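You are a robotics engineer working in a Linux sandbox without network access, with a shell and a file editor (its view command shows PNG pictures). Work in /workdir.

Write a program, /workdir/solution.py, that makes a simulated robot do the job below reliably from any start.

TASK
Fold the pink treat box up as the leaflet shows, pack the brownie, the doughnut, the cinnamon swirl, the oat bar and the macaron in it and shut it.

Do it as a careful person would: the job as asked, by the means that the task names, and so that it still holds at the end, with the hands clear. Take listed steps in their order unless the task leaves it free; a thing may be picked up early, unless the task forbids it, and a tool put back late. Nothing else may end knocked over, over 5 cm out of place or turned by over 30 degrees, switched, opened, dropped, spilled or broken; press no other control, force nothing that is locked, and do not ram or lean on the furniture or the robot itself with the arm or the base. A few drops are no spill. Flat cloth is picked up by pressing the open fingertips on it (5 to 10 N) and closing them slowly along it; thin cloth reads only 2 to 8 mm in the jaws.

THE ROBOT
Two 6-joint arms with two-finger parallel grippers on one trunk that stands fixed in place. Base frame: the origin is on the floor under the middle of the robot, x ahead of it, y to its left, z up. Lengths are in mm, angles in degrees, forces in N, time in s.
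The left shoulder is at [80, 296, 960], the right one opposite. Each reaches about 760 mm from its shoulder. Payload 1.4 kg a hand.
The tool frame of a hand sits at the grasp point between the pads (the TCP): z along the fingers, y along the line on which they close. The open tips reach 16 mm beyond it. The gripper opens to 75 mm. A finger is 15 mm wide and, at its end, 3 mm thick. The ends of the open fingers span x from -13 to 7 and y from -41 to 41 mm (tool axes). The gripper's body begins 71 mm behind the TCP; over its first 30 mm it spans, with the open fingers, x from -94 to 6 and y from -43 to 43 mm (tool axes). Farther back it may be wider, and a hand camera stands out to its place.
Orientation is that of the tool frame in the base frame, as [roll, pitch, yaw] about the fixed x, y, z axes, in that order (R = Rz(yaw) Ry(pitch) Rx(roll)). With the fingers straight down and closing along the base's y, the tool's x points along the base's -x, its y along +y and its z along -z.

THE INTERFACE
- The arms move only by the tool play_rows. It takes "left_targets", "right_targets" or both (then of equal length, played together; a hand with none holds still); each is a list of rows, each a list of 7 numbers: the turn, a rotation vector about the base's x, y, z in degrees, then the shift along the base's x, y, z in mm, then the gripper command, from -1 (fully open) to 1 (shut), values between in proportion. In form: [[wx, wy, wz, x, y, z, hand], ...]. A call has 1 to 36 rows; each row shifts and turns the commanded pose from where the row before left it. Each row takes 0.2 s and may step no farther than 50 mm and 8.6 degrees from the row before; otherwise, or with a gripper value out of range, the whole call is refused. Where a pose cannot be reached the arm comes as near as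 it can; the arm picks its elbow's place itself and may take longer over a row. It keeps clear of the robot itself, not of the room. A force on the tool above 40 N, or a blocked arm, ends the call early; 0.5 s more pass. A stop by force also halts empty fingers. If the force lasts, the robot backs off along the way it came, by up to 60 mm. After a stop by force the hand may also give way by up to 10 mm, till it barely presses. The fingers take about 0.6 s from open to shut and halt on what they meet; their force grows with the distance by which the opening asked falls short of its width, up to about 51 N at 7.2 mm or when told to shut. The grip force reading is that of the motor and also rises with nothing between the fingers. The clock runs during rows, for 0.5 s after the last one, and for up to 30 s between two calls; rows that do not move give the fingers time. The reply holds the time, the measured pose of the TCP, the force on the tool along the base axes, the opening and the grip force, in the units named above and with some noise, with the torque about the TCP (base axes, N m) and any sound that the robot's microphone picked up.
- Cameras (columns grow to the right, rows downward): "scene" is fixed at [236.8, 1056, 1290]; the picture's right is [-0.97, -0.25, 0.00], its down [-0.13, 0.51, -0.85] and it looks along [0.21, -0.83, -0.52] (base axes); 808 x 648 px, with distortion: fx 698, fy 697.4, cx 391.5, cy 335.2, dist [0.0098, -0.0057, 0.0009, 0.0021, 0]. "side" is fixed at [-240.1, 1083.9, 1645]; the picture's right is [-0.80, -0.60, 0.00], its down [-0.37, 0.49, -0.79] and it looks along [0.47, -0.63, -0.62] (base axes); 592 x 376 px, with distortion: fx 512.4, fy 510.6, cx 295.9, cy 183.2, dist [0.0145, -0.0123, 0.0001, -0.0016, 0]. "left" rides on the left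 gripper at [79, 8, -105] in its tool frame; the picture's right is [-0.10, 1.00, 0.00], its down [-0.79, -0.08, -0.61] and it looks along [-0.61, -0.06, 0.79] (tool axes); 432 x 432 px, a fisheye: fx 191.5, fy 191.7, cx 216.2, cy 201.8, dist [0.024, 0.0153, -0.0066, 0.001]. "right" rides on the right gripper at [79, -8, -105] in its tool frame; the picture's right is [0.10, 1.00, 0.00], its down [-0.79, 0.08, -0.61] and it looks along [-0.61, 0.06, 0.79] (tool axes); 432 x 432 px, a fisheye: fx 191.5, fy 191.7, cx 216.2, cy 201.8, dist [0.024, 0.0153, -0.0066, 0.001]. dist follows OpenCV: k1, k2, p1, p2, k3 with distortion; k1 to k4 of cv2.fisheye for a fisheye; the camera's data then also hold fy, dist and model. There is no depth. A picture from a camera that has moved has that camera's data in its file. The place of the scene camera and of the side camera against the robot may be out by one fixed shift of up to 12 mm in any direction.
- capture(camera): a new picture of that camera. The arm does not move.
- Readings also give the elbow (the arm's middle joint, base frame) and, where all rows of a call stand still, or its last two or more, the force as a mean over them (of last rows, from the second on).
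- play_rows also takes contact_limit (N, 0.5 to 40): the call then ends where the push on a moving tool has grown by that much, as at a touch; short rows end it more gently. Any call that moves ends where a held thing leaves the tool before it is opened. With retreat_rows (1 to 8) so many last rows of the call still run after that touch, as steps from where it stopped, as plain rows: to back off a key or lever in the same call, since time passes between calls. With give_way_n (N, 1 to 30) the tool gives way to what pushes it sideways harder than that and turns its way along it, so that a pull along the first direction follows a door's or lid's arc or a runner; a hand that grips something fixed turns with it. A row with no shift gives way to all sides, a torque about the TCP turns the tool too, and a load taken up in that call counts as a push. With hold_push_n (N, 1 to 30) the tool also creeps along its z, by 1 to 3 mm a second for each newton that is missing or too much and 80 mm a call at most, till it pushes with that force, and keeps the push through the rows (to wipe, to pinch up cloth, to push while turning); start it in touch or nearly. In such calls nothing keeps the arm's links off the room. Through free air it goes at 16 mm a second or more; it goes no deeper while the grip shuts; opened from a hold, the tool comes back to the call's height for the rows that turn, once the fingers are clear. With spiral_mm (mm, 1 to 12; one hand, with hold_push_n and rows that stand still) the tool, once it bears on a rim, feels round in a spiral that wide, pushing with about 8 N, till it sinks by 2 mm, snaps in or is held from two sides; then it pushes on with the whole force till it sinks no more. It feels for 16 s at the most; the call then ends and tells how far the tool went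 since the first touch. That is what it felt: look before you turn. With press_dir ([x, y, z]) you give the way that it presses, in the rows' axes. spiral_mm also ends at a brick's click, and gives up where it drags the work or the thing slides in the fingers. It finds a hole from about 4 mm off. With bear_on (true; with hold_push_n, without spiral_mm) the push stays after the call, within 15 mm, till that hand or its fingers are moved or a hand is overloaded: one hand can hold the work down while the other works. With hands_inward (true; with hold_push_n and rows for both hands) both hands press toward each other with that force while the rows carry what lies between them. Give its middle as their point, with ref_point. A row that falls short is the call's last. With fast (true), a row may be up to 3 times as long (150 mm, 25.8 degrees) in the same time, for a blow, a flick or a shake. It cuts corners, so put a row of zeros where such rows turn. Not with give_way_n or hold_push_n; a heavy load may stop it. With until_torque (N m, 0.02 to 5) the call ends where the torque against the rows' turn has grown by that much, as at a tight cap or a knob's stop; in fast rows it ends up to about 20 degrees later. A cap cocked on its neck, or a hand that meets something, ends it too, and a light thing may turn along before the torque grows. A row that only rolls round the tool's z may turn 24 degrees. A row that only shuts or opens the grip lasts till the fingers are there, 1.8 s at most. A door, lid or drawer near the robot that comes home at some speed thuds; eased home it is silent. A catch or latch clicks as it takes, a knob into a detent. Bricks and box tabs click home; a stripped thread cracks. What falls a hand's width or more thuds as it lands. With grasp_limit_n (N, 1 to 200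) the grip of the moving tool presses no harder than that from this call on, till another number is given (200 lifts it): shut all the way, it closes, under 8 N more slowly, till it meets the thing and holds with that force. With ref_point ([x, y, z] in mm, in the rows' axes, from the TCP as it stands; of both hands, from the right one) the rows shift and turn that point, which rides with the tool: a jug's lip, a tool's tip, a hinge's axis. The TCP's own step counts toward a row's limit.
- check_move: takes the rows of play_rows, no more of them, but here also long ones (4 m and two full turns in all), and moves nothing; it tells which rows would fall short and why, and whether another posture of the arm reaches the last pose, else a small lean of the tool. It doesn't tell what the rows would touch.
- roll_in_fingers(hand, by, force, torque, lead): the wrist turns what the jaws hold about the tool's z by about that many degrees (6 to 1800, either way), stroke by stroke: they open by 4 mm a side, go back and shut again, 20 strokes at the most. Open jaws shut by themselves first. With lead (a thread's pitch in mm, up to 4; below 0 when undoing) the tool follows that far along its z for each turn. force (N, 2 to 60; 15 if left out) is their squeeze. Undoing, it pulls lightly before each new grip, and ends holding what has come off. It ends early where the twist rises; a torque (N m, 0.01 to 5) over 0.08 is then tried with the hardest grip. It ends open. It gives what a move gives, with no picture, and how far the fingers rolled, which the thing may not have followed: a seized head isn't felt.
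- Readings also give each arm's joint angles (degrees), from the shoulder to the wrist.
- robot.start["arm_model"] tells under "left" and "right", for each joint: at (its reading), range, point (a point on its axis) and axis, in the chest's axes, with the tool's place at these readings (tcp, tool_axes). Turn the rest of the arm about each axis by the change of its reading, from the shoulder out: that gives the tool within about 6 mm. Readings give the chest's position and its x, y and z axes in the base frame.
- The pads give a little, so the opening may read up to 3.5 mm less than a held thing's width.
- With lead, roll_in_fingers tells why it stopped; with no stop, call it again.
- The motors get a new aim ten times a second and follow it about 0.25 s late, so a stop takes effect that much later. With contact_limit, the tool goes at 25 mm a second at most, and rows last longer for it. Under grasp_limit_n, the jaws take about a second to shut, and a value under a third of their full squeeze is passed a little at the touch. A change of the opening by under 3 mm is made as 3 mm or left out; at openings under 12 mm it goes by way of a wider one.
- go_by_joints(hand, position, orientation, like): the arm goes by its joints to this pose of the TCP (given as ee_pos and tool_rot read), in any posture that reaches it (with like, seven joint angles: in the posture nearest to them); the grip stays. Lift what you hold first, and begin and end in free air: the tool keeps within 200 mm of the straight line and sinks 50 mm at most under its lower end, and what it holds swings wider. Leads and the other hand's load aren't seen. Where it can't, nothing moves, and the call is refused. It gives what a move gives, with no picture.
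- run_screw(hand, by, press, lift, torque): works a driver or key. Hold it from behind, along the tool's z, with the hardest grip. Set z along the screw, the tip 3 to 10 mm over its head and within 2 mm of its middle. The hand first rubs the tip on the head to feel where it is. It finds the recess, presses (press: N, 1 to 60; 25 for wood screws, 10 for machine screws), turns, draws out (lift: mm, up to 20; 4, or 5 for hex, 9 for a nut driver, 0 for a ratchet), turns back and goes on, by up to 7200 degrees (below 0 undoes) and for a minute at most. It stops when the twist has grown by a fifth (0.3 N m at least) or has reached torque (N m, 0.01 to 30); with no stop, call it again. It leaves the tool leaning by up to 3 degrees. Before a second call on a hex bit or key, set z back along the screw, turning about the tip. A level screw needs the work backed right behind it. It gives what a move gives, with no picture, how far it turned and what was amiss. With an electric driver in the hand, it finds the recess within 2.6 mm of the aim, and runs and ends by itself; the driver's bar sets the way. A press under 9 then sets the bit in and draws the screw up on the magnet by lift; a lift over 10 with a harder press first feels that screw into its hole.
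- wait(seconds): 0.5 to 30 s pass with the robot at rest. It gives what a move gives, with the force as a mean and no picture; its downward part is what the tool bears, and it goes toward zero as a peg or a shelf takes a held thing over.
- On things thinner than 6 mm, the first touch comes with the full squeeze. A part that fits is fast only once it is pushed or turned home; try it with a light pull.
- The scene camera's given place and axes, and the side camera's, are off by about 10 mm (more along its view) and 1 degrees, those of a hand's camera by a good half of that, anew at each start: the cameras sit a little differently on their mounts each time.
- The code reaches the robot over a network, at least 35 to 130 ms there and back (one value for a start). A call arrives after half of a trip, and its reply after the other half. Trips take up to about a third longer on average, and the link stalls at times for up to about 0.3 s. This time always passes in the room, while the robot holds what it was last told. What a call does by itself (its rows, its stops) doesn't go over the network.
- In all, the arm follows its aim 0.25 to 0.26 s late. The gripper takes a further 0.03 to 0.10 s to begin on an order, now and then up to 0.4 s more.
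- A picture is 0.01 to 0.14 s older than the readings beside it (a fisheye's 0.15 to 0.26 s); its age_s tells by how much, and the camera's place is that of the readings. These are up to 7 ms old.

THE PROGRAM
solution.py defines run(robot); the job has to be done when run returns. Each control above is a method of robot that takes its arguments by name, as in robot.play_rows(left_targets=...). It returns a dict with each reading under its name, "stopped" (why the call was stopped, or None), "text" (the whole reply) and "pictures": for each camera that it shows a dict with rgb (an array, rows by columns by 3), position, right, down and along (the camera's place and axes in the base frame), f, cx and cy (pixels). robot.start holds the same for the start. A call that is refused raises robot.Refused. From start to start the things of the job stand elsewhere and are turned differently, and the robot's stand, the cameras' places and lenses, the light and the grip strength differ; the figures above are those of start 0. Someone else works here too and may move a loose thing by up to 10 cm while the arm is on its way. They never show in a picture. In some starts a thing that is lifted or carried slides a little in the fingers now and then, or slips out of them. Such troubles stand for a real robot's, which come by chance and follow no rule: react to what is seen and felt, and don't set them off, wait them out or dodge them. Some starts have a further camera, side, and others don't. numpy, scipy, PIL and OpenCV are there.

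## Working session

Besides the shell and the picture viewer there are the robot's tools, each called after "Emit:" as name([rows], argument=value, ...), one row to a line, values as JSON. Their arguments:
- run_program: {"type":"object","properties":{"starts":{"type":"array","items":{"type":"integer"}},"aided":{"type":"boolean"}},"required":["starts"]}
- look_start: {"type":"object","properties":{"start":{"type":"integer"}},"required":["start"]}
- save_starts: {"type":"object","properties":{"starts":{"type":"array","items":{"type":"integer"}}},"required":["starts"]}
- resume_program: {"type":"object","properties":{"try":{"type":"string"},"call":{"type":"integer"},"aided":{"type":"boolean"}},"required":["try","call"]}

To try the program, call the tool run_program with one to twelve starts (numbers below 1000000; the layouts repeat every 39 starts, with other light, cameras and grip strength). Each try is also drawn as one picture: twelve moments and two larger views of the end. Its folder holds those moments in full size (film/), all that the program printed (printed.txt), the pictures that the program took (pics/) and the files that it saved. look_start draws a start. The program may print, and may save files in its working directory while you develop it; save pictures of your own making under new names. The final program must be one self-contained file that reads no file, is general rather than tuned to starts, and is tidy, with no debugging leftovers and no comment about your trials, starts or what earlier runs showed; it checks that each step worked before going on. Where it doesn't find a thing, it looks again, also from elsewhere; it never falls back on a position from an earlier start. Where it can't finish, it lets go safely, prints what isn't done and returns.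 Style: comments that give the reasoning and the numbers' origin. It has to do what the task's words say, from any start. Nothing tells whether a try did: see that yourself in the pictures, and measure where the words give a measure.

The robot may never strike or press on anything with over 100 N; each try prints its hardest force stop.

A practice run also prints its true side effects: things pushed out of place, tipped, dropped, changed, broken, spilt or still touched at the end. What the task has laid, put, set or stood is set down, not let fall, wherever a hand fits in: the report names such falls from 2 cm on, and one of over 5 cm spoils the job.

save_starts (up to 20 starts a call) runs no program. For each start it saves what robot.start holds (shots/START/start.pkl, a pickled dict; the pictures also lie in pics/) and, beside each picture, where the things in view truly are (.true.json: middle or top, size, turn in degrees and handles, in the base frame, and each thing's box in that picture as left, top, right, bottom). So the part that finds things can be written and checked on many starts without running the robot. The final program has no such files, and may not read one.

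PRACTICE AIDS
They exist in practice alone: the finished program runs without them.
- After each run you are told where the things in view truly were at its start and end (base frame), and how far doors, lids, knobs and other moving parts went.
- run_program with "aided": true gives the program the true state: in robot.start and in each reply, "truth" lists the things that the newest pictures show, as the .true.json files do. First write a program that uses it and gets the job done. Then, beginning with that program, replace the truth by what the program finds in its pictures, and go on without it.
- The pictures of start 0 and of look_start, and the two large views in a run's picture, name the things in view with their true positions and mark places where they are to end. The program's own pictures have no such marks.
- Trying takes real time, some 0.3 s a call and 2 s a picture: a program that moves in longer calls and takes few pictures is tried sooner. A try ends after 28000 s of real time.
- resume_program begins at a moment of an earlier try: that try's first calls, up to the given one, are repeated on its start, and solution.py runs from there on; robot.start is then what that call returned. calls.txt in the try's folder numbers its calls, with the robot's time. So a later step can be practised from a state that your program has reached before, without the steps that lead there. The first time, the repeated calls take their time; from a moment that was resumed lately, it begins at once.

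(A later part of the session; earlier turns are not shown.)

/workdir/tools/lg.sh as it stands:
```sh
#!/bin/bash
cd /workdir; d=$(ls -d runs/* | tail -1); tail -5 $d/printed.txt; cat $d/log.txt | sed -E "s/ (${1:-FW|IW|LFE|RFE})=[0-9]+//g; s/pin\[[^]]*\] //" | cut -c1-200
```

Emit:
resume_program(try="064_start33", call=179, aided=true)

```text
start 33: the program ran to its end; ended at 537 s after 81 calls; force stops 0; side effects: none; picture: runs/074_start33/film.png
truly, at the start (base frame, mm): pink treat box middle [400.0, 278.0, 741.0], turned 7.0 degrees; brownie middle [222.0, -67.0, 766.0], turned -76.0 degrees; pink treat box inside top [400.0, 280.0, 743.0], turned 7.0 degrees; doughnut middle [305.0, -51.0, 763.0], turned -80.0 degrees; cinnamon swirl middle [389.0, -36.0, 763.0], turned -40.0 degrees; oat bar middle [263.0, -164.0, 763.0], turned 7.0 degrees; macaron middle [381.0, -142.0, 764.0], turned -80.0 degrees; pink treat box left front ear middle [292.0, 158.0, 741.0], turned to -0.0 degrees (shut 90.0, open 0.0); pink treat box wall top middle [418.0, 143.0, 741.0], turned to -0.0 degrees (shut 90.0, open 0.0); pink treat box front wall middle [414.0, 173.0, 741.0], turned to -0.0 degrees (shut 90.0, open 0.0); pink treat box inner wall middle [421.0, 114.0, 741.0], turned to -0.0 degrees (shut 90.0, open 0.0); pink treat box left side middle [278.0, 262.0, 741.0], turned to 0.0 degrees (shut 90.0, open 0.0); serving board middle [313.0, -106.0, 746.0], turned -80.0 degrees; pink treat box right front ear middle [536.0, 189.0, 741.0], turned to -0.0 degrees (shut 90.0, open 0.0); pink treat box left back ear middle [265.0, 366.0, 741.0], turned to 0.0 degrees (shut 90.0, open 0.0); pink treat box back wall middle [387.0, 383.0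, 741.0], turned to -0.0 degrees (shut 90.0, open 0.0)
truly, at the end (base frame, mm): pink treat box middle [431.0, 178.0, 742.0], turned -6.0 degrees; brownie middle [222.0, -67.0, 766.0], turned -76.0 degrees; pink treat box inside top [431.0, 180.0, 743.0], turned -6.0 degrees; doughnut middle [305.0, -51.0, 763.0], turned -80.0 degrees; cinnamon swirl middle [389.0, -36.0, 763.0], turned -40.0 degrees; oat bar middle [263.0, -164.0, 763.0], turned 7.0 degrees; macaron middle [381.0, -142.0, 764.0], turned -80.0 degrees; pink treat box left lid wing middle [343.0, 398.0, 752.0], turned to 29.8 degrees (shut 90.0, open 0.0); pink treat box lid middle [452.0, 384.0, 741.0], turned to 0.0 degrees (shut 90.0, open 0.0); pink treat box lid flap middle [461.0, 470.0, 759.0], turned to 53.9 degrees (shut 90.0, open 0.0); pink treat box left back ear middle [371.0, 264.0, 769.0], turned to 84.1 degrees (shut 90.0, open 0.0); pink treat box back wall middle [442.0, 284.0, 742.0], turned to -0.0 degrees (shut 90.0, open 0.0); pink treat box right lid wing middle [545.0, 377.0, 762.0], turned to 87.3 degrees (shut 90.0, open 0.0); pink treat box left side middle [334.0, 188.0, 768.0], turned to 88.7 degrees (shut 90.0, open 0.0); pink treat box right back ear middle [506.0, 248.0, 769.0], turned to 87.8 degrees (shut 90.0, open 0.0); serving board middle [313.0, -106.0, 746.0], turned -80.0 degrees
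truly, parts that move: pink treat box left front ear turns from 90 (shut) to 0 (open) degrees: -0 at the start, -0.7 to 154.3 on the way, 89.6 at the end; pink treat box wall top turns from 90 (shut) to 0 (open) degrees: -0 at the start, -3.7 to 81 on the way, 77.6 at the end; pink treat box front wall turns from 90 (shut) to 0 (open) degrees: -0 at the start, -0.2 to 90.6 on the way, 89.6 at the end; pink treat box inner wall turns from 90 (shut) to 0 (open) degrees: -0 at the start, -0 to 142 on the way, 101.4 at the end; pink treat box left side turns from 90 (shut) to 0 (open) degrees: 0 at the start, 0 to 134.8 on the way, 88.7 at the end; pink treat box right front ear turns from 90 (shut) to 0 (open) degrees: -0 at the start, -2.3 to 153.9 on the way, 89.6 at the end; pink treat box left back ear turns from 90 (shut) to 0 (open) degrees: 0 at the start, -0.7 to 148.4 on the way, 84.1 at the end; pink treat box back wall turns from 90 (shut) to 0 (open) degrees: -0 at the start, -2.5 to 0.5 on the way, -0 at the end
```

```bash
cd /workdir && tools/lg.sh 'FW|IW|LFE|RFE|LBE|RBE|LS|RS' | grep -v -E "push|let go|bite|nip|over:|pin:"; tail -3 $(ls -d runs/* | tail -1)/calls.txt
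```

```text
start 33
387 slid: out[ 4.  31.6] F[-1.4 -0.1] g8.8/37.7 box 429,193,742,0,t0 WT=79
== FL
400 top: out[20.5 15.6] F[ 0.7 10.9] g28.8/0.1 box 429,191,742,0,t0 FL=5
413 top: out[21.  31.8] F[ 2.1 10.8] g35.7/11.9 box 427,187,742,-1,t0 FL=56
428 up: out[-1.  31.7] F[-0.6  4. ] g2.5/17.7 box 427,182,742,-1,t0 FL=88
434 free: out[19.7 58.9] F[ 0.6 -0.8] g39.9/0.1 box 425,180,742,-1,t0 FL=54
== RW
448 top: out[17.6 14.7] F[ 2.3 13.9] g30.4/0.2 box 425,179,742,-1,t0 FL=54 RW=6
462 top: out[19. 29.] F[ 2.5 11.7] g35.9/16.3 box 419,178,742,-1,t0 FL=54 RW=49
479 up: out[ 4.3 33.2] F[3.1 2.2] g6.1/20.9 box 405,180,742,-1,t0 FL=54 RW=68
488 free: out[22.4 62.8] F[-0.1 -0.8] g39.9/0.2 box 422,184,742,-2,t0 FL=54 RW=67
510 rest: out[33.  57.9] F[-0.1 -1.4] g75.0/0.0 box 422,184,742,-2,t0 FL=54 RW=87
== LW
margins [ -8.2 -13.9]
522 top: out[28.2 23.8] F[ 4.1 17. ] g41.6/15.2 box 427,181,742,-4,t0 FL=54 LW=34 RW=87
535 top: out[22.1 32.7] F[ 3.6 14.6] g35.9/13.6 box 430,178,742,-6,t0 FL=54 LW=65 RW=87
UNREACH left [ 7.1 60.7 75.8 88.9  8.1 97.9] -0.8946428174283341
UNREACH left [ 7.  60.2 75.  90.2  8.1 97.9] -2.23153553602414
  ! left hand out of reach, approached as far as the arm can : row 7 (row 7: joint 4 at its end (1 is at the shoulder); short by 8.0 mm and 0.0 degrees)
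STOP 
box 431,178,742,-6,t0 FL=54 LW=30 RW=87
258 535.2 s play_rows
259 537.2 s play_rows
260 537.2 s capture
```

```bash
cd /workdir && wc -l dev/*.py && cat solution.py
```

```text
   92 dev/bot.py
   40 dev/calib.py
   30 dev/cam.py
   14 dev/exp_click.py
   98 dev/fold.py
  284 dev/fold2.py
  253 dev/fold3.py
   53 dev/kin.py
  136 dev/model.py
  107 dev/pack.py
 1107 total
import sys; sys.path.insert(0,'/workdir/dev')
from pack import *
def run(robot):
    b=start(robot); b.strict=1; relocate(b)
    H=slide(b,425,190,0); way(b,[(H.T(0,0,30,TIP),35)]*3)
    H,W=flap(b,'FL'); lift(b,H,W,'FL'); d=pinch(b,H,W,angles(b)['FL']); overfold(b,H,W,d,108,hold=0)
    crease(b,'RW',125,160,-42,22); crease(b,'LW',125,155,-42,22)
    H=slide(b,370,130,0); way(b,[(H.T(0,0,30,TIP),35)]*3)
    tip(b); reseat(b); pack(b)
    b.cap('scene'); b.save()
```

```bash
cd /workdir && cat dev/kin.py dev/bot.py dev/cam.py dev/model.py
```

```text
import numpy as np
from scipy.spatial.transform import Rotation as Rot
np.set_printoptions(precision=1, suppress=True, linewidth=200)
V = lambda *a: np.array(a, float)
EX, EY, EZ = np.eye(3)
MOUNT = {'left': V(60, 300, 960), 'right': V(60, -300, 960)}
LO = V(-148, -88, 2, -88, -88, -118); HI = V(148, 118, 175, 88, 88, 118)
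def unit(v): return v / np.linalg.norm(v)
def turn(axis, deg): return Rot.from_rotvec(unit(np.asarray(axis, float)) * np.radians(deg)).as_matrix()
def pose(R=np.eye(3), p=(0, 0, 0)):
    T = np.eye(4); T[:3, :3] = R; T[:3, 3] = p; return T
def inv(T): return pose(T[:3, :3].T, -T[:3, :3].T @ T[:3, 3])
def app(T, p): return np.asarray(p, float) @ T[:3, :3].T + T[:3, 3]
def rotvec(R): return np.degrees(Rot.from_matrix(R).as_rotvec())
def ik(hand, T):
    x, z = T[:3, 0], T[:3, 2]
    w = T[:3, 3] - 166.3 * z - 44 * x - MOUNT[hand]
    az = np.arctan2(w[1], w[0])
    r = V(np.cos(az), np.sin(az), 0); n = V(-r[1], r[0], 0)
    side = np.arcsin(np.clip(z @ n, -1, 1))
    e3 = np.arctan2(z @ r, -z[2]) - np.pi / 2
    u, v = w @ r - 20 - 74 * np.cos(e3), w[2] - 74 * np.sin(e3)
    d = np.hypot(u, v)
    c = (d * d - 264 ** 2 - 252.2 ** 2) / (2 * 264 * 252.2)
    bend = np.arccos(np.clip(c, -1, 1))
    e1 = np.arctan2(v, u) + np.arctan2(252.2 * np.sin(bend), 264 + 252.2 * np.cos(bend))
    x0 = np.sin(e3) * r - np.cos(e3) * EZ
    roll = np.arctan2(np.cross(x0, x) @ z, x0 @ x)
    q2 = 90 - np.degrees(e1); q3 = np.degrees(bend) + 13.76
    q = V(np.degrees(az), q2, q3, 90 - np.degrees(e3) - q2 - q3, np.degrees(side), np.degrees(roll))
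    margin = min((q - LO).min(), (HI - q).min(), (516.2 - d) / 2)
    return q, margin
def fk(hand, q):
    az = np.radians(q[0]); r = V(np.cos(az), np.sin(az), 0); n = V(-r[1], r[0], 0)
    dirn = lambda e: np.cos(np.radians(e)) * r + np.sin(np.radians(e)) * EZ
    s = MOUNT[hand] + 20 * r
    el = s + 264 * dirn(90 - q[1]); j4 = el + 252.2 * dirn(103.76 - q[1] - q[2])
    e3 = 90 - q[1] - q[2] - q[3]; w = j4 + 74 * dirn(e3)
    z = np.cos(np.radians(q[4])) * dirn(e3) + np.sin(np.radians(q[4])) * n
    x = turn(z, q[5]) @ dirn(e3 - 90)
    return pose(np.c_[x, np.cross(z, x), z], w + 166.3 * z + 44 * x), [s, el, j4, w]
def canon(hand, j):
    j = np.array(j); s = -1 if hand == 'left' else 1
    return V(s * j[0], j[1], j[3], j[4], s * (90 - j[5]), s * j[6])
DOWN = np.diag([-1., 1, -1])
def ori(yaw=0, lean=0, toward=0):
    """fingers down, turned by yaw, then the fingers' direction leaned toward the azimuth `toward`"""
    t = np.radians(toward)
    return turn(V(np.sin(t), -np.cos(t), 0), lean) @ turn(EZ, yaw) @ DOWN
def jac(hand, q, point=(0, 0, 0)):
    """per degree of each joint: shift (mm) of a tool point and turn (deg)"""
    T = fk(hand, q)[0]; Ts = [fk(hand, q + .01 * e)[0] for e in np.eye(6)]
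    return np.array([np.r_[app(U, point) - app(T, point), rotvec(U[:3, :3] @ T[:3, :3].T)] for U in Ts]).T * 100
from kin import *
import pickle, time
LOG = open('log.txt', 'w')
def log(*a): print(*a, file=LOG, flush=True)
SHORT = {'front wall':'FW','wall top':'WT','inner wall':'IW','left front ear':'LFE','right front ear':'RFE','left back ear':'LBE','right back ear':'RBE','left side':'LS','right side':'RS','back wall':'BW','lid':'LID','lid flap':'FL','left lid wing':'LW','right lid wing':'RW'}
class Bot:
    def __init__(s, robot):
        s.robot = robot; s.truth = {}; s.pics = []; s.hist = []; s.take(robot.start)
        s.cmd = {h: s.meas(h) for h in MOUNT}
        s.grip = {h: 1 - 2 * min(75, s.r[h + '_finger_gap']) / 75 for h in MOUNT}
    def take(s, r):
        if 'left_ee_pos' in r: s.r = r
        for k, v in r.items():
            if not (k.startswith(('left_', 'right_', 'chest', 'stop')) or 'joints allow' in k or k in ('stopped', 'text', 'time', 'truth', 'pictures', 'arm_model', 'taken')): log('  !', k, ':', v)
        s.fresh = {t['name']: t for t in r.get('truth') or []}
        s.truth.update(s.fresh)
        return r
    def meas(s, h): return pose(Rot.from_euler('xyz', s.r[h + '_tool_rot'], degrees=True).as_matrix(), s.r[h + '_ee_pos'])
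    def box(s):
        b = s.truth['pink treat box']; return pose(turn(EZ, b['yaw']), V(b['centre'][0], b['centre'][1], 740))
    def state(s):
        b = s.fresh.get('pink treat box')
        o = 'box %d,%d,%d,%d,t%d ' % (*b['centre'], b['yaw'], b['tilt']) if b else ''
        return o + ' '.join(f"{v}={s.fresh['pink treat box '+k]['now']:.0f}" for k, v in SHORT.items() if 'pink treat box ' + k in s.fresh and abs(s.fresh['pink treat box '+k]['now'])>.4)
    def rep(s, tag, hands='lr'):
        o = f"{s.r['time']:.1f} {tag}: "
        for h in MOUNT:
            if h[0] in hands:
                m = s.meas(h)
                o += f"{h[0]} p{m[:3,3]} e{m[:3,3]-s.cmd[h][:3,3]} r{rotvec(m[:3,:3]@s.cmd[h][:3,:3].T)} F{np.array(s.r[h+'_ft_force'])} g{s.r[h+'_finger_gap']} | "
        log(o + s.state(), s.r['stopped'] or '', *[f'{k[:22]}:{str(v)[-75:]}' for k, v in s.r.items() if 'sound' in k or 'heard' in k])
    def cap(s, cam, tag=''):
        r = s.take(s.robot.capture(camera=cam)); p = dict(r['pictures'][cam])
        p.update(cam=cam, tag=tag, truth=dict(s.truth), fresh=list(s.fresh), meas={h: s.meas(h) for h in MOUNT}, cmd=dict(s.cmd), r={k: v for k, v in s.r.items() if k not in ('pictures', 'truth')})
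        s.pics.append(p); return p
    def save(s): pickle.dump(s.pics, open('pics.pkl', 'wb')); pickle.dump(s.hist, open('hist.pkl', 'wb'))
    def path(s, way, step=25, dstep=7, **kw):
        """way: list of dicts hand -> pose or (pose, grip)"""
        hands = sorted({h for w in way for h in w}); rows = {h: [] for h in hands}
        for w in way:
            d = {}
            for h in hands:
                t = w.get(h, s.cmd[h])
                if isinstance(t, tuple): t, s.grip[h] = t
                d[h] = t
            gap = lambda h: np.r_[rotvec(d[h][:3, :3] @ s.cmd[h][:3, :3].T), d[h][:3, 3] - s.cmd[h][:3, 3]]
            n = max(1, *[int(np.ceil(max(np.linalg.norm(gap(h)[:3]) / dstep, np.linalg.norm(gap(h)[3:]) / step))) for h in hands])
            for h in hands:
                for k in range(n, 0, -1):
                    x = np.round(gap(h) / k, 1)
                    s.cmd[h] = pose(Rot.from_rotvec(np.radians(x[:3])).as_matrix() @ s.cmd[h][:3, :3], s.cmd[h][:3, 3] + x[3:])
                    rows[h].append(list(map(float, np.r_[x, s.grip[h]])))
        for i in range(0, len(rows[hands[0]]), 36):
            r = s.take(s.robot.play_rows(**{h + '_targets': rows[h][i:i + 36] for h in hands}, **kw))
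            s.hist.append(({h: s.meas(h) for h in MOUNT}, dict(s.cmd), {k: v for k, v in r.items() if 'ft_' in k}))
            if r['stopped'] or any(' hand ' in k for k in r):
                log('STOP', (r['stopped'] or '')[:80])
                for h in hands: s.cmd[h] = s.meas(h)
                if getattr(s,'strict',0): log(s.state()); s.cap('scene'); s.save(); raise SystemExit
                break
        return r
    def go(s, h, T, grip=None, **kw): return s.path([{h: T if grip is None else (T, grip)}], **kw)
    def shift(s, h, d, grip=None, **kw): return s.go(h, pose(p=d) @ s.cmd[h], grip, **kw)

CAL = {3: {'left': V(-0.08,-0.44,0.43,-2.14,-1.3,1.99,-5.95,3.64,0.47,0.32,1.69,-0.89,0.22,-0.08,-0.04), 'right': V(-0.74,0.37,0.27,-0.33,-0.84,1.29,-8.47,6.68,-0.67,6.39,-3.74,-7.4,-0.18,0.31,0.44)},
 1: {'left': V(-0.26, -0.25, 0.41, -0.11, 1.04, -0.95, -0.53, -0.1, 0.51, 5.07, -1.57, -4.12, 0.1, -0.09, -0.05), 'right': V(0.9, -0.57, 0.94, -0.1, -1.55, 2.3, 4.01, -1.81, 4.27, 8.63, -5.97, 6.35, -0.63, -0.01, 0.16)},
 21: {'left': V(-.55,-.73,.26,-3.01,2.8,1.04,-13.4,-5.3,-3), 'right': V(.06,.54,.15,.09,-1.21,-3.74,0,3.1,1.3)}}
CAL[1]={'left':V(-0.29, -0.16, 0.25, 0.0, 1.06, -0.98, -0.48, -0.03, 0.41, 5.33, -1.4, -4.26, 0.05, -0.11, -0.08),'right':V(0.9, -0.6, 0.63, -0.38, -1.52, 2.24, 3.49, -4.17, -3.51, 6.82, -5.03, -0.53, 0.03, 0.0, 0.17)}
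CAL[4]={'left':V(-0.45, -0.1, -0.22, -1.3, 1.3, -1.71, -7.56, 0.64, -0.12, -1.03, -3.6, 0.42, 0.06, 0.11, 0.11),'right':V(-0.78, 1.54, -1.43, 2.51, -0.25, -2.42, 3.69, -0.45, -2.16, -7.26, -1.07, -1.26, -0.22, -0.33, -0.27)}
CAL[33]={'left':V(-0.17, -0.33, 0.2, 0.72, -0.9, 1.57, 3.13, 2.09, -1.7, 0.66, -3.6, -2.79, -0.41, -0.39, -0.11),'right':V(-1.2, 1.34, -0.68, 1.27, 1.47, -1.76, 5.58, -1.87, -3.85, -3.11, 6.03, -6.93, 1.12, 0.17, -0.03)}
TIP = V(0, 0, 16)
def at(R, p, tip=TIP): return pose(R, np.asarray(p, float) - R @ tip)
class CBot(Bot):
    """works in true poses"""
    def __init__(s, robot, off):
        Bot.__init__(s, robot); s.off = off
    def true(s, h, T): return pose(p=s.off[h][6:9]) @ fk(h, ik(h, T)[0] + s.off[h][:6])[0]
    def now(s, h): return s.true(h, s.meas(h))
    def aim(s, h): return s.true(h, s.cmd[h])
    def raw(s, h, T):
        q, m = ik(h, pose(p=-s.off[h][6:9]) @ T)
        if m < 0: log('UNREACH', h, q, m)
        return fk(h, q - s.off[h][:6])[0]
    def tpath(s, way, **kw):
        return s.path([{h: ((s.raw(h, t[0]), t[1]) if isinstance(t, tuple) else s.raw(h, t)) for h, t in w.items()} for w in way], **kw)
    def to(s, h, *Ts, grip=None, **kw): return s.tpath([{h: T if grip is None else (T, grip)} for T in Ts], **kw)
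    def by(s, h, d, **kw): return s.to(h, pose(p=d) @ s.aim(h), **kw)
    def say(s, tag, h, B, tip=TIP):
        R = B[:3, :3].T
        log(f"{tag}: aim{app(inv(B)@s.aim(h),tip)} is{app(inv(B)@s.now(h),tip)} F{R@np.array(s.r.get(h+'_mean force',s.r[h+'_ft_force']))} g{s.r[h+'_finger_gap']}/{s.r[h+'_gripper_force']}N", s.state(), s.r['stopped'] or '', *[f'{k[:22]}:{str(v)[-75:]}' for k, v in s.r.items() if 'sound' in k or 'heard' in k])

def G(mm): return float(np.clip(1 - 2 * mm / 75, -1, 1))
from kin import *
import cv2
def cam_pose(p):
    R = np.c_[p['right'], p['down'], p['along']]
    u, _, vt = np.linalg.svd(R)
    return pose(u @ vt, p['position'])
def project(p, P):
    """camera-frame points -> pixels"""
    P = np.asarray(P, float); x, y, z = P[..., 0], P[..., 1], P[..., 2]; k = p['dist']
    if p['model'] == 'fisheye':
        r = np.hypot(x, y) + 1e-9; t = np.arctan2(r, z); t2 = t * t
        s = t * (1 + t2 * (k[0] + t2 * (k[1] + t2 * (k[2] + t2 * k[3])))) / r
        a, b = x * s, y * s
    else:
        z = np.maximum(z, 1); x, y = x / z, y / z; r2 = np.minimum(x * x + y * y, 2)
        s = 1 + r2 * (k[0] + r2 * (k[1] + r2 * k[4]))
        a = x * s + 2 * k[2] * x * y + k[3] * (r2 + 2 * x * x); b = y * s + k[2] * (r2 + 2 * y * y) + 2 * k[3] * x * y
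    return np.stack([p['cx'] + p['f'] * a, p['cy'] + p['fy'] * b], -1)
def rays(p, uv):
    uv = np.asarray(uv, float).reshape(-1, 1, 2); K = np.array([[p['f'], 0, p['cx']], [0, p['fy'], p['cy']], [0, 0, 1]])
    n = (cv2.fisheye.undistortPoints if p['model'] == 'fisheye' else cv2.undistortPoints)(uv, K, np.asarray(p['dist'], float))[:, 0]
    d = np.c_[n, np.ones(len(n))]; return d / np.linalg.norm(d, axis=1, keepdims=True)
def rectify(p, CB, x0, x1, y0, y1, z, s=1.):
    """CB: frame -> camera. picture: x to the right, y up"""
    X, Y = np.meshgrid(np.arange(x0, x1, 1 / s), np.arange(y1, y0, -1 / s))
    uv = project(p, app(CB, np.stack([X, Y, X * 0 + z], -1))).astype(np.float32)
    return cv2.remap(p['rgb'], uv[..., 0], uv[..., 1], cv2.INTER_CUBIC)
def true_box(p):
    b = p['truth']['pink treat box']; return pose(turn(EZ, b['yaw']), V(b['centre'][0], b['centre'][1], 740))
def save(f, im): cv2.imwrite(f, np.ascontiguousarray(im[..., ::-1]) if im.ndim == 3 else im)
from cam import *
from scipy.ndimage import map_coordinates, gaussian_filter1d
def mirror(poly): return [(-x, y) for x, y in poly[::-1]]
def flip(poly): return [(x, -y) for x, y in poly[::-1]]
def sym(half): return half + mirror(half)
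SIDE = [(96.5, -75.7), (150, -75.7), (150, 75.7), (96.5, 75.7)]
EAR = [(99.5, 75.7), (148.5, 75.7), (148.5, 117.5), (139, 136), (99.5, 136)]
WING = [(92, 138), (103.5, 141), (114.6, 150.5), (125.8, 166.5), (137, 189), (137, 256.5), (92, 272.3)]
# name: parent, hinge point, hinge axis, outline (ccw)
PANELS = {
 'B': (None, None, None, sym([(96.5, -79), (96.5, 79)])),
 'RS': ('B', (96.5, 0), -EY, SIDE), 'LS': ('B', (-96.5, 0), EY, mirror(SIDE)),
 'RBE': ('RS', (0, 75.7), EX, EAR), 'LBE': ('LS', (0, 75.7), EX, mirror(EAR)),
 'RFE': ('RS', (0, -75.7), -EX, flip(EAR)), 'LFE': ('LS', (0, -75.7), -EX, flip(mirror(EAR))),
 'FW': ('B', (0, -79), -EX, sym([(98, -132.3), (98, -79)])),
 'WT': ('FW', (0, -132.3), -EX, sym([(93, -139), (93, -132.3)])),
 'IW': ('WT', (0, -139), -EX, sym([(36, -190.5), (38, -193), (68, -193), (70, -190.5), (90.5, -190.5), (93, -139)])),
 'BW': ('B', (0, 79), EX, sym([(96.5, 79), (96.5, 132.2)])),
 'LID': ('BW', (0, 132.2), EX, sym([(92, 132.2), (92, 280)])),
 'RW': ('LID', (92, 0), -EY, WING), 'LW': ('LID', (-92, 0), EY, mirror(WING)),
 'FL': ('LID', (0, 280), EX, sym([(87, 280), (75, 324)])),
}
SLOT = [(35, -74.5), (35, -70.3), (71, -70.3), (71, -74.5)]
def frames(ang):
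    F = {'B': np.eye(4)}
    for n, (par, h, ax, _) in PANELS.items():
        if par:
            R = turn(ax, ang.get(n, 0)); c = V(*h, 1.5)
            F[n] = F[par] @ pose(R, c - R @ c)
    return F
def samples(step=4.):
    out = {}
    for n, (_, _, _, poly) in PANELS.items():
        P, N = [], []
        for pl in [poly] + ([SLOT, mirror(SLOT)] if n == 'B' else []):
            pl = np.array(pl, float)
            for a, b in zip(pl, np.roll(pl, -1, 0)):
                L = np.linalg.norm(b - a); k = int(round(L / step))
                for t in (np.arange(k) + .5) / max(k, 1):
                    P.append(a + t * (b - a)); N.append(V(b[1] - a[1], a[0] - b[0]) / L)
        out[n] = (np.c_[P, np.full(len(P), 1.5)], np.c_[N, np.zeros(len(P))])
    return out
SAMPLES = samples()
def inside(poly, x, y, grow=0):
    pl = np.array(poly, float); pl = pl[np.sort(cv2.convexHull(pl.astype(np.float32), returnPoints=False)[:, 0])]
    e = np.roll(pl, -1, 0) - pl; e /= np.linalg.norm(e, axis=1, keepdims=True)
    return ((x[:, None] - pl[:, 0]) * e[:, 1] - (y[:, None] - pl[:, 1]) * e[:, 0] < grow).all(1)
def hits(F, eye, P, own):
    """distance from the eye, along the rays to P, of the first other panel"""
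    best = np.full(len(P), np.inf); D = P - eye; D /= np.linalg.norm(D, axis=1, keepdims=True)
    for i, n in enumerate(PANELS):
        Ti = inv(F[n]); e = app(Ti, eye); d = D @ Ti[:3, :3].T
        t = ((3 if e[2] > 1.5 else 0) - e[2]) / np.where(np.abs(d[:, 2]) < 1e-9, 1e-9, d[:, 2])
        ok = (t > 0) & (own != i) & inside(PANELS[n][3], e[0] + t * d[:, 0], e[1] + t * d[:, 1])
        best = np.where(ok, np.minimum(best, t), best)
    return best
def visible_edges(ang, eye):
    """own panel index, point and outward normal in flat coordinates, and whether card lies behind"""
    F = frames(ang); own, P, N, W, Wn = [], [], [], [], []
    for i, n in enumerate(PANELS):
        p, nr = SAMPLES[n]; e = app(inv(F[n]), eye)
        p = p + V(0, 0, 1.5 if e[2] > 1.5 else -1.5)
        ok = np.abs(e[2] - 1.5) > .12 * np.linalg.norm(p - e, axis=1)
        p, nr = p[ok], nr[ok]
        own.append(np.full(len(p), i)); P.append(p); N.append(nr); W.append(app(F[n], p)); Wn.append(nr @ F[n][:3, :3].T)
    own, P, N, W, Wn = map(np.concatenate, (own, P, N, W, Wn))
    dist = np.linalg.norm(W - eye, axis=1)
    seen = hits(F, eye, W - 1.5 * Wn, own) > dist - 2
    behind = hits(F, eye, W + 1.2 * Wn, own) - dist
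    return own[seen], P[seen], N[seen], behind[seen]
def place(ang, own, P):
    F = frames(ang); M = np.array([F[n] for n in PANELS])[own]
    return np.einsum('nij,nj->ni', M[:, :3, :3], P) + M[:, :3, 3]
def pinkness(p):
    if 'pink' not in p:
        im = cv2.GaussianBlur(p['rgb'].astype(np.float32), (0, 0), .7) + 2
        u, v, l = np.log(im[..., 0] / im[..., 1]), np.log(im[..., 2] / im[..., 1]), im[..., 0]
        m = (u > .25) & (u < .65) & (np.abs(v) < .18) & (l > 90)
        u0, v0, l0 = (np.median(a[m]) for a in (u, v, l)) if m.sum() > 50 else (.42, 0, 160)
        sg = lambda x: 1 / (1 + np.exp(np.clip(-x, -30, 30)))
        p['pink'] = (sg((u - u0 + .2) / .04) * sg((u0 + .38 - u) / .06) * sg((v - v0 + .2) / .04) * sg((np.log(l / l0) + .85) / .1)).astype(np.float32)
        p['soft'] = im / l0
    return p['pink']
def sample(im, uv): return cv2.remap(im, uv[..., 0].astype(np.float32), uv[..., 1].astype(np.float32), cv2.INTER_LINEAR)
def usable(p):
    if 'ok' not in p:
        h, w = p['rgb'].shape[:2]; m = np.zeros((h, w), np.float32); m[4:-4, 4:-4] = 1
        if p['model'] == 'fisheye':
            y, x = np.mgrid[:h, :w]; m[np.hypot(x - p['cx'], y - p['cy']) > 217] = 0
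            g = p['r'][p['cam'] + '_finger_gap'] / 2; CT = inv(cam_pose(p)) @ p['meas'][p['cam']]
            k = np.zeros((h, w), np.uint8)
            for s in (-1, 1):
                pts = [(7, s * g, 16), (7, s * (g + 4), 16), (7, s * g, -60), (7, s * (g + 24), -50), (7, s * (g + 24), -70),(-90,s*g,-70)]
                cv2.fillConvexPoly(k, cv2.convexHull(project(p, app(CT, pts)).astype(np.int32)), 1)
            k[290:, 120:340] = 1
            m[cv2.dilate(k, np.ones((19, 19))) > 0] = 0
        p['ok'] = m
    return p['ok']
def match(p, CB, ang, reach):
    own, P, N, behind = visible_edges(ang, inv(CB)[:3, 3])
    k = np.isinf(behind); own, P, N = own[k], P[k], N[k]
    f = lambda Q: project(p, app(CB, place(ang, own, Q)))
    uv = f(P); t = f(P + np.cross(EZ, N) * .5) - uv; n = np.c_[t[:, 1], -t[:, 0]]
    n *= (np.sign(((f(P + N * .5) - uv) * n).sum(1)) / (np.linalg.norm(n, axis=1) + 1e-9))[:, None]
    k = (sample(usable(p), uv[None])[0] > .99) & (app(CB, place(ang, own, P))[:, 2] > 5)
    own, P, uv, n = own[k], P[k], uv[k], n[k]
    if len(P) == 0: return own, P, uv, n, np.zeros(0)
    s = np.arange(-reach - 3, reach + 3.01, .5); line = uv[:, None] + s[None, :, None] * n[:, None]
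    pk = sample(pinkness(p), line); col = sample(p['soft'], line)
    col = np.concatenate([col * .5, 1.5 * (col[..., :1] - col[..., 1:2])], -1)
    g = np.linalg.norm(col[:, 7:-5] - col[:, 5:-7], axis=2); s = s[6:-6]
    drop = np.clip(np.minimum(pk[:, :-12], pk[:, 2:-10]) - np.minimum(pk[:, 9:-3], pk[:, 11:-1]), 0, 1)
    j = (np.sqrt(g) * drop * np.exp(-.5 * (s / reach) ** 2)).argmax(1); r = np.arange(len(j)); good = drop[r, j]
    for _ in range(3):
        j = np.clip(j, 1, len(s) - 2); j = j + np.stack([g[r, j - 1], g[r, j], g[r, j + 1]]).argmax(0) - 1
    j = np.clip(j, 1, len(s) - 2); a, b, c = g[r, j - 1], g[r, j], g[r, j + 1]
    off = s[j] + .5 * np.clip(.5 * (a - c) / np.minimum(a - 2 * b + c, -1e-6), -1, 1)
    return own, P, uv + off[:, None] * n, n, (good > .3) * 1.
def twist(x): return pose(Rot.from_rotvec(np.radians(x[:3])).as_matrix(), x[3:6])
def fit_camera(p, CB, ang, reaches=(25, 18, 12, 8, 5, 3, 3)):
    x = np.zeros(6); sig = V(4, 4, 4, 15, 15, 15)
    for reach in reaches:
        own, P, tg, n, w0 = match(p, twist(x) @ CB, ang, reach); W = app(CB, place(ang, own, P))
        res = lambda x: ((project(p, app(twist(x), W)) - tg) * n).sum(1)
        for it in range(5):
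            r = res(x); J = np.stack([(res(x + 1e-2 * e) - r) / 1e-2 for e in np.eye(6)], 1)
            sc = max(.5, reach / (2 + it)); w = w0 / (1 + (r / sc) ** 2) ** 2 / sc ** 2
            x = x - np.linalg.solve(J.T @ (J * w[:, None]) + np.diag(sig ** -2.), J.T @ (w * r) + x / sig ** 2)
    r = res(x)
    return twist(x) @ CB, (own, P, tg, n, w0, r)
def draw(p, CB, ang, z=2, m=None):
    im = cv2.resize(p['rgb'], None, fx=z, fy=z, interpolation=cv2.INTER_CUBIC)
    own, P, N, behind = visible_edges(ang, inv(CB)[:3, 3]); W = app(CB, place(ang, own, P))
    for (u, v), b, w in zip(project(p, W), behind, W):
        if w[2] > 0 and abs(u) < 3000 and abs(v) < 3000: cv2.circle(im, (int(((u + .5) * z - .5) * 16), int(((v + .5) * z - .5) * 16)), 14, (0, 0, 255) if np.isinf(b) else (0, 255, 255), -1, cv2.LINE_AA, 4)
    return im
```

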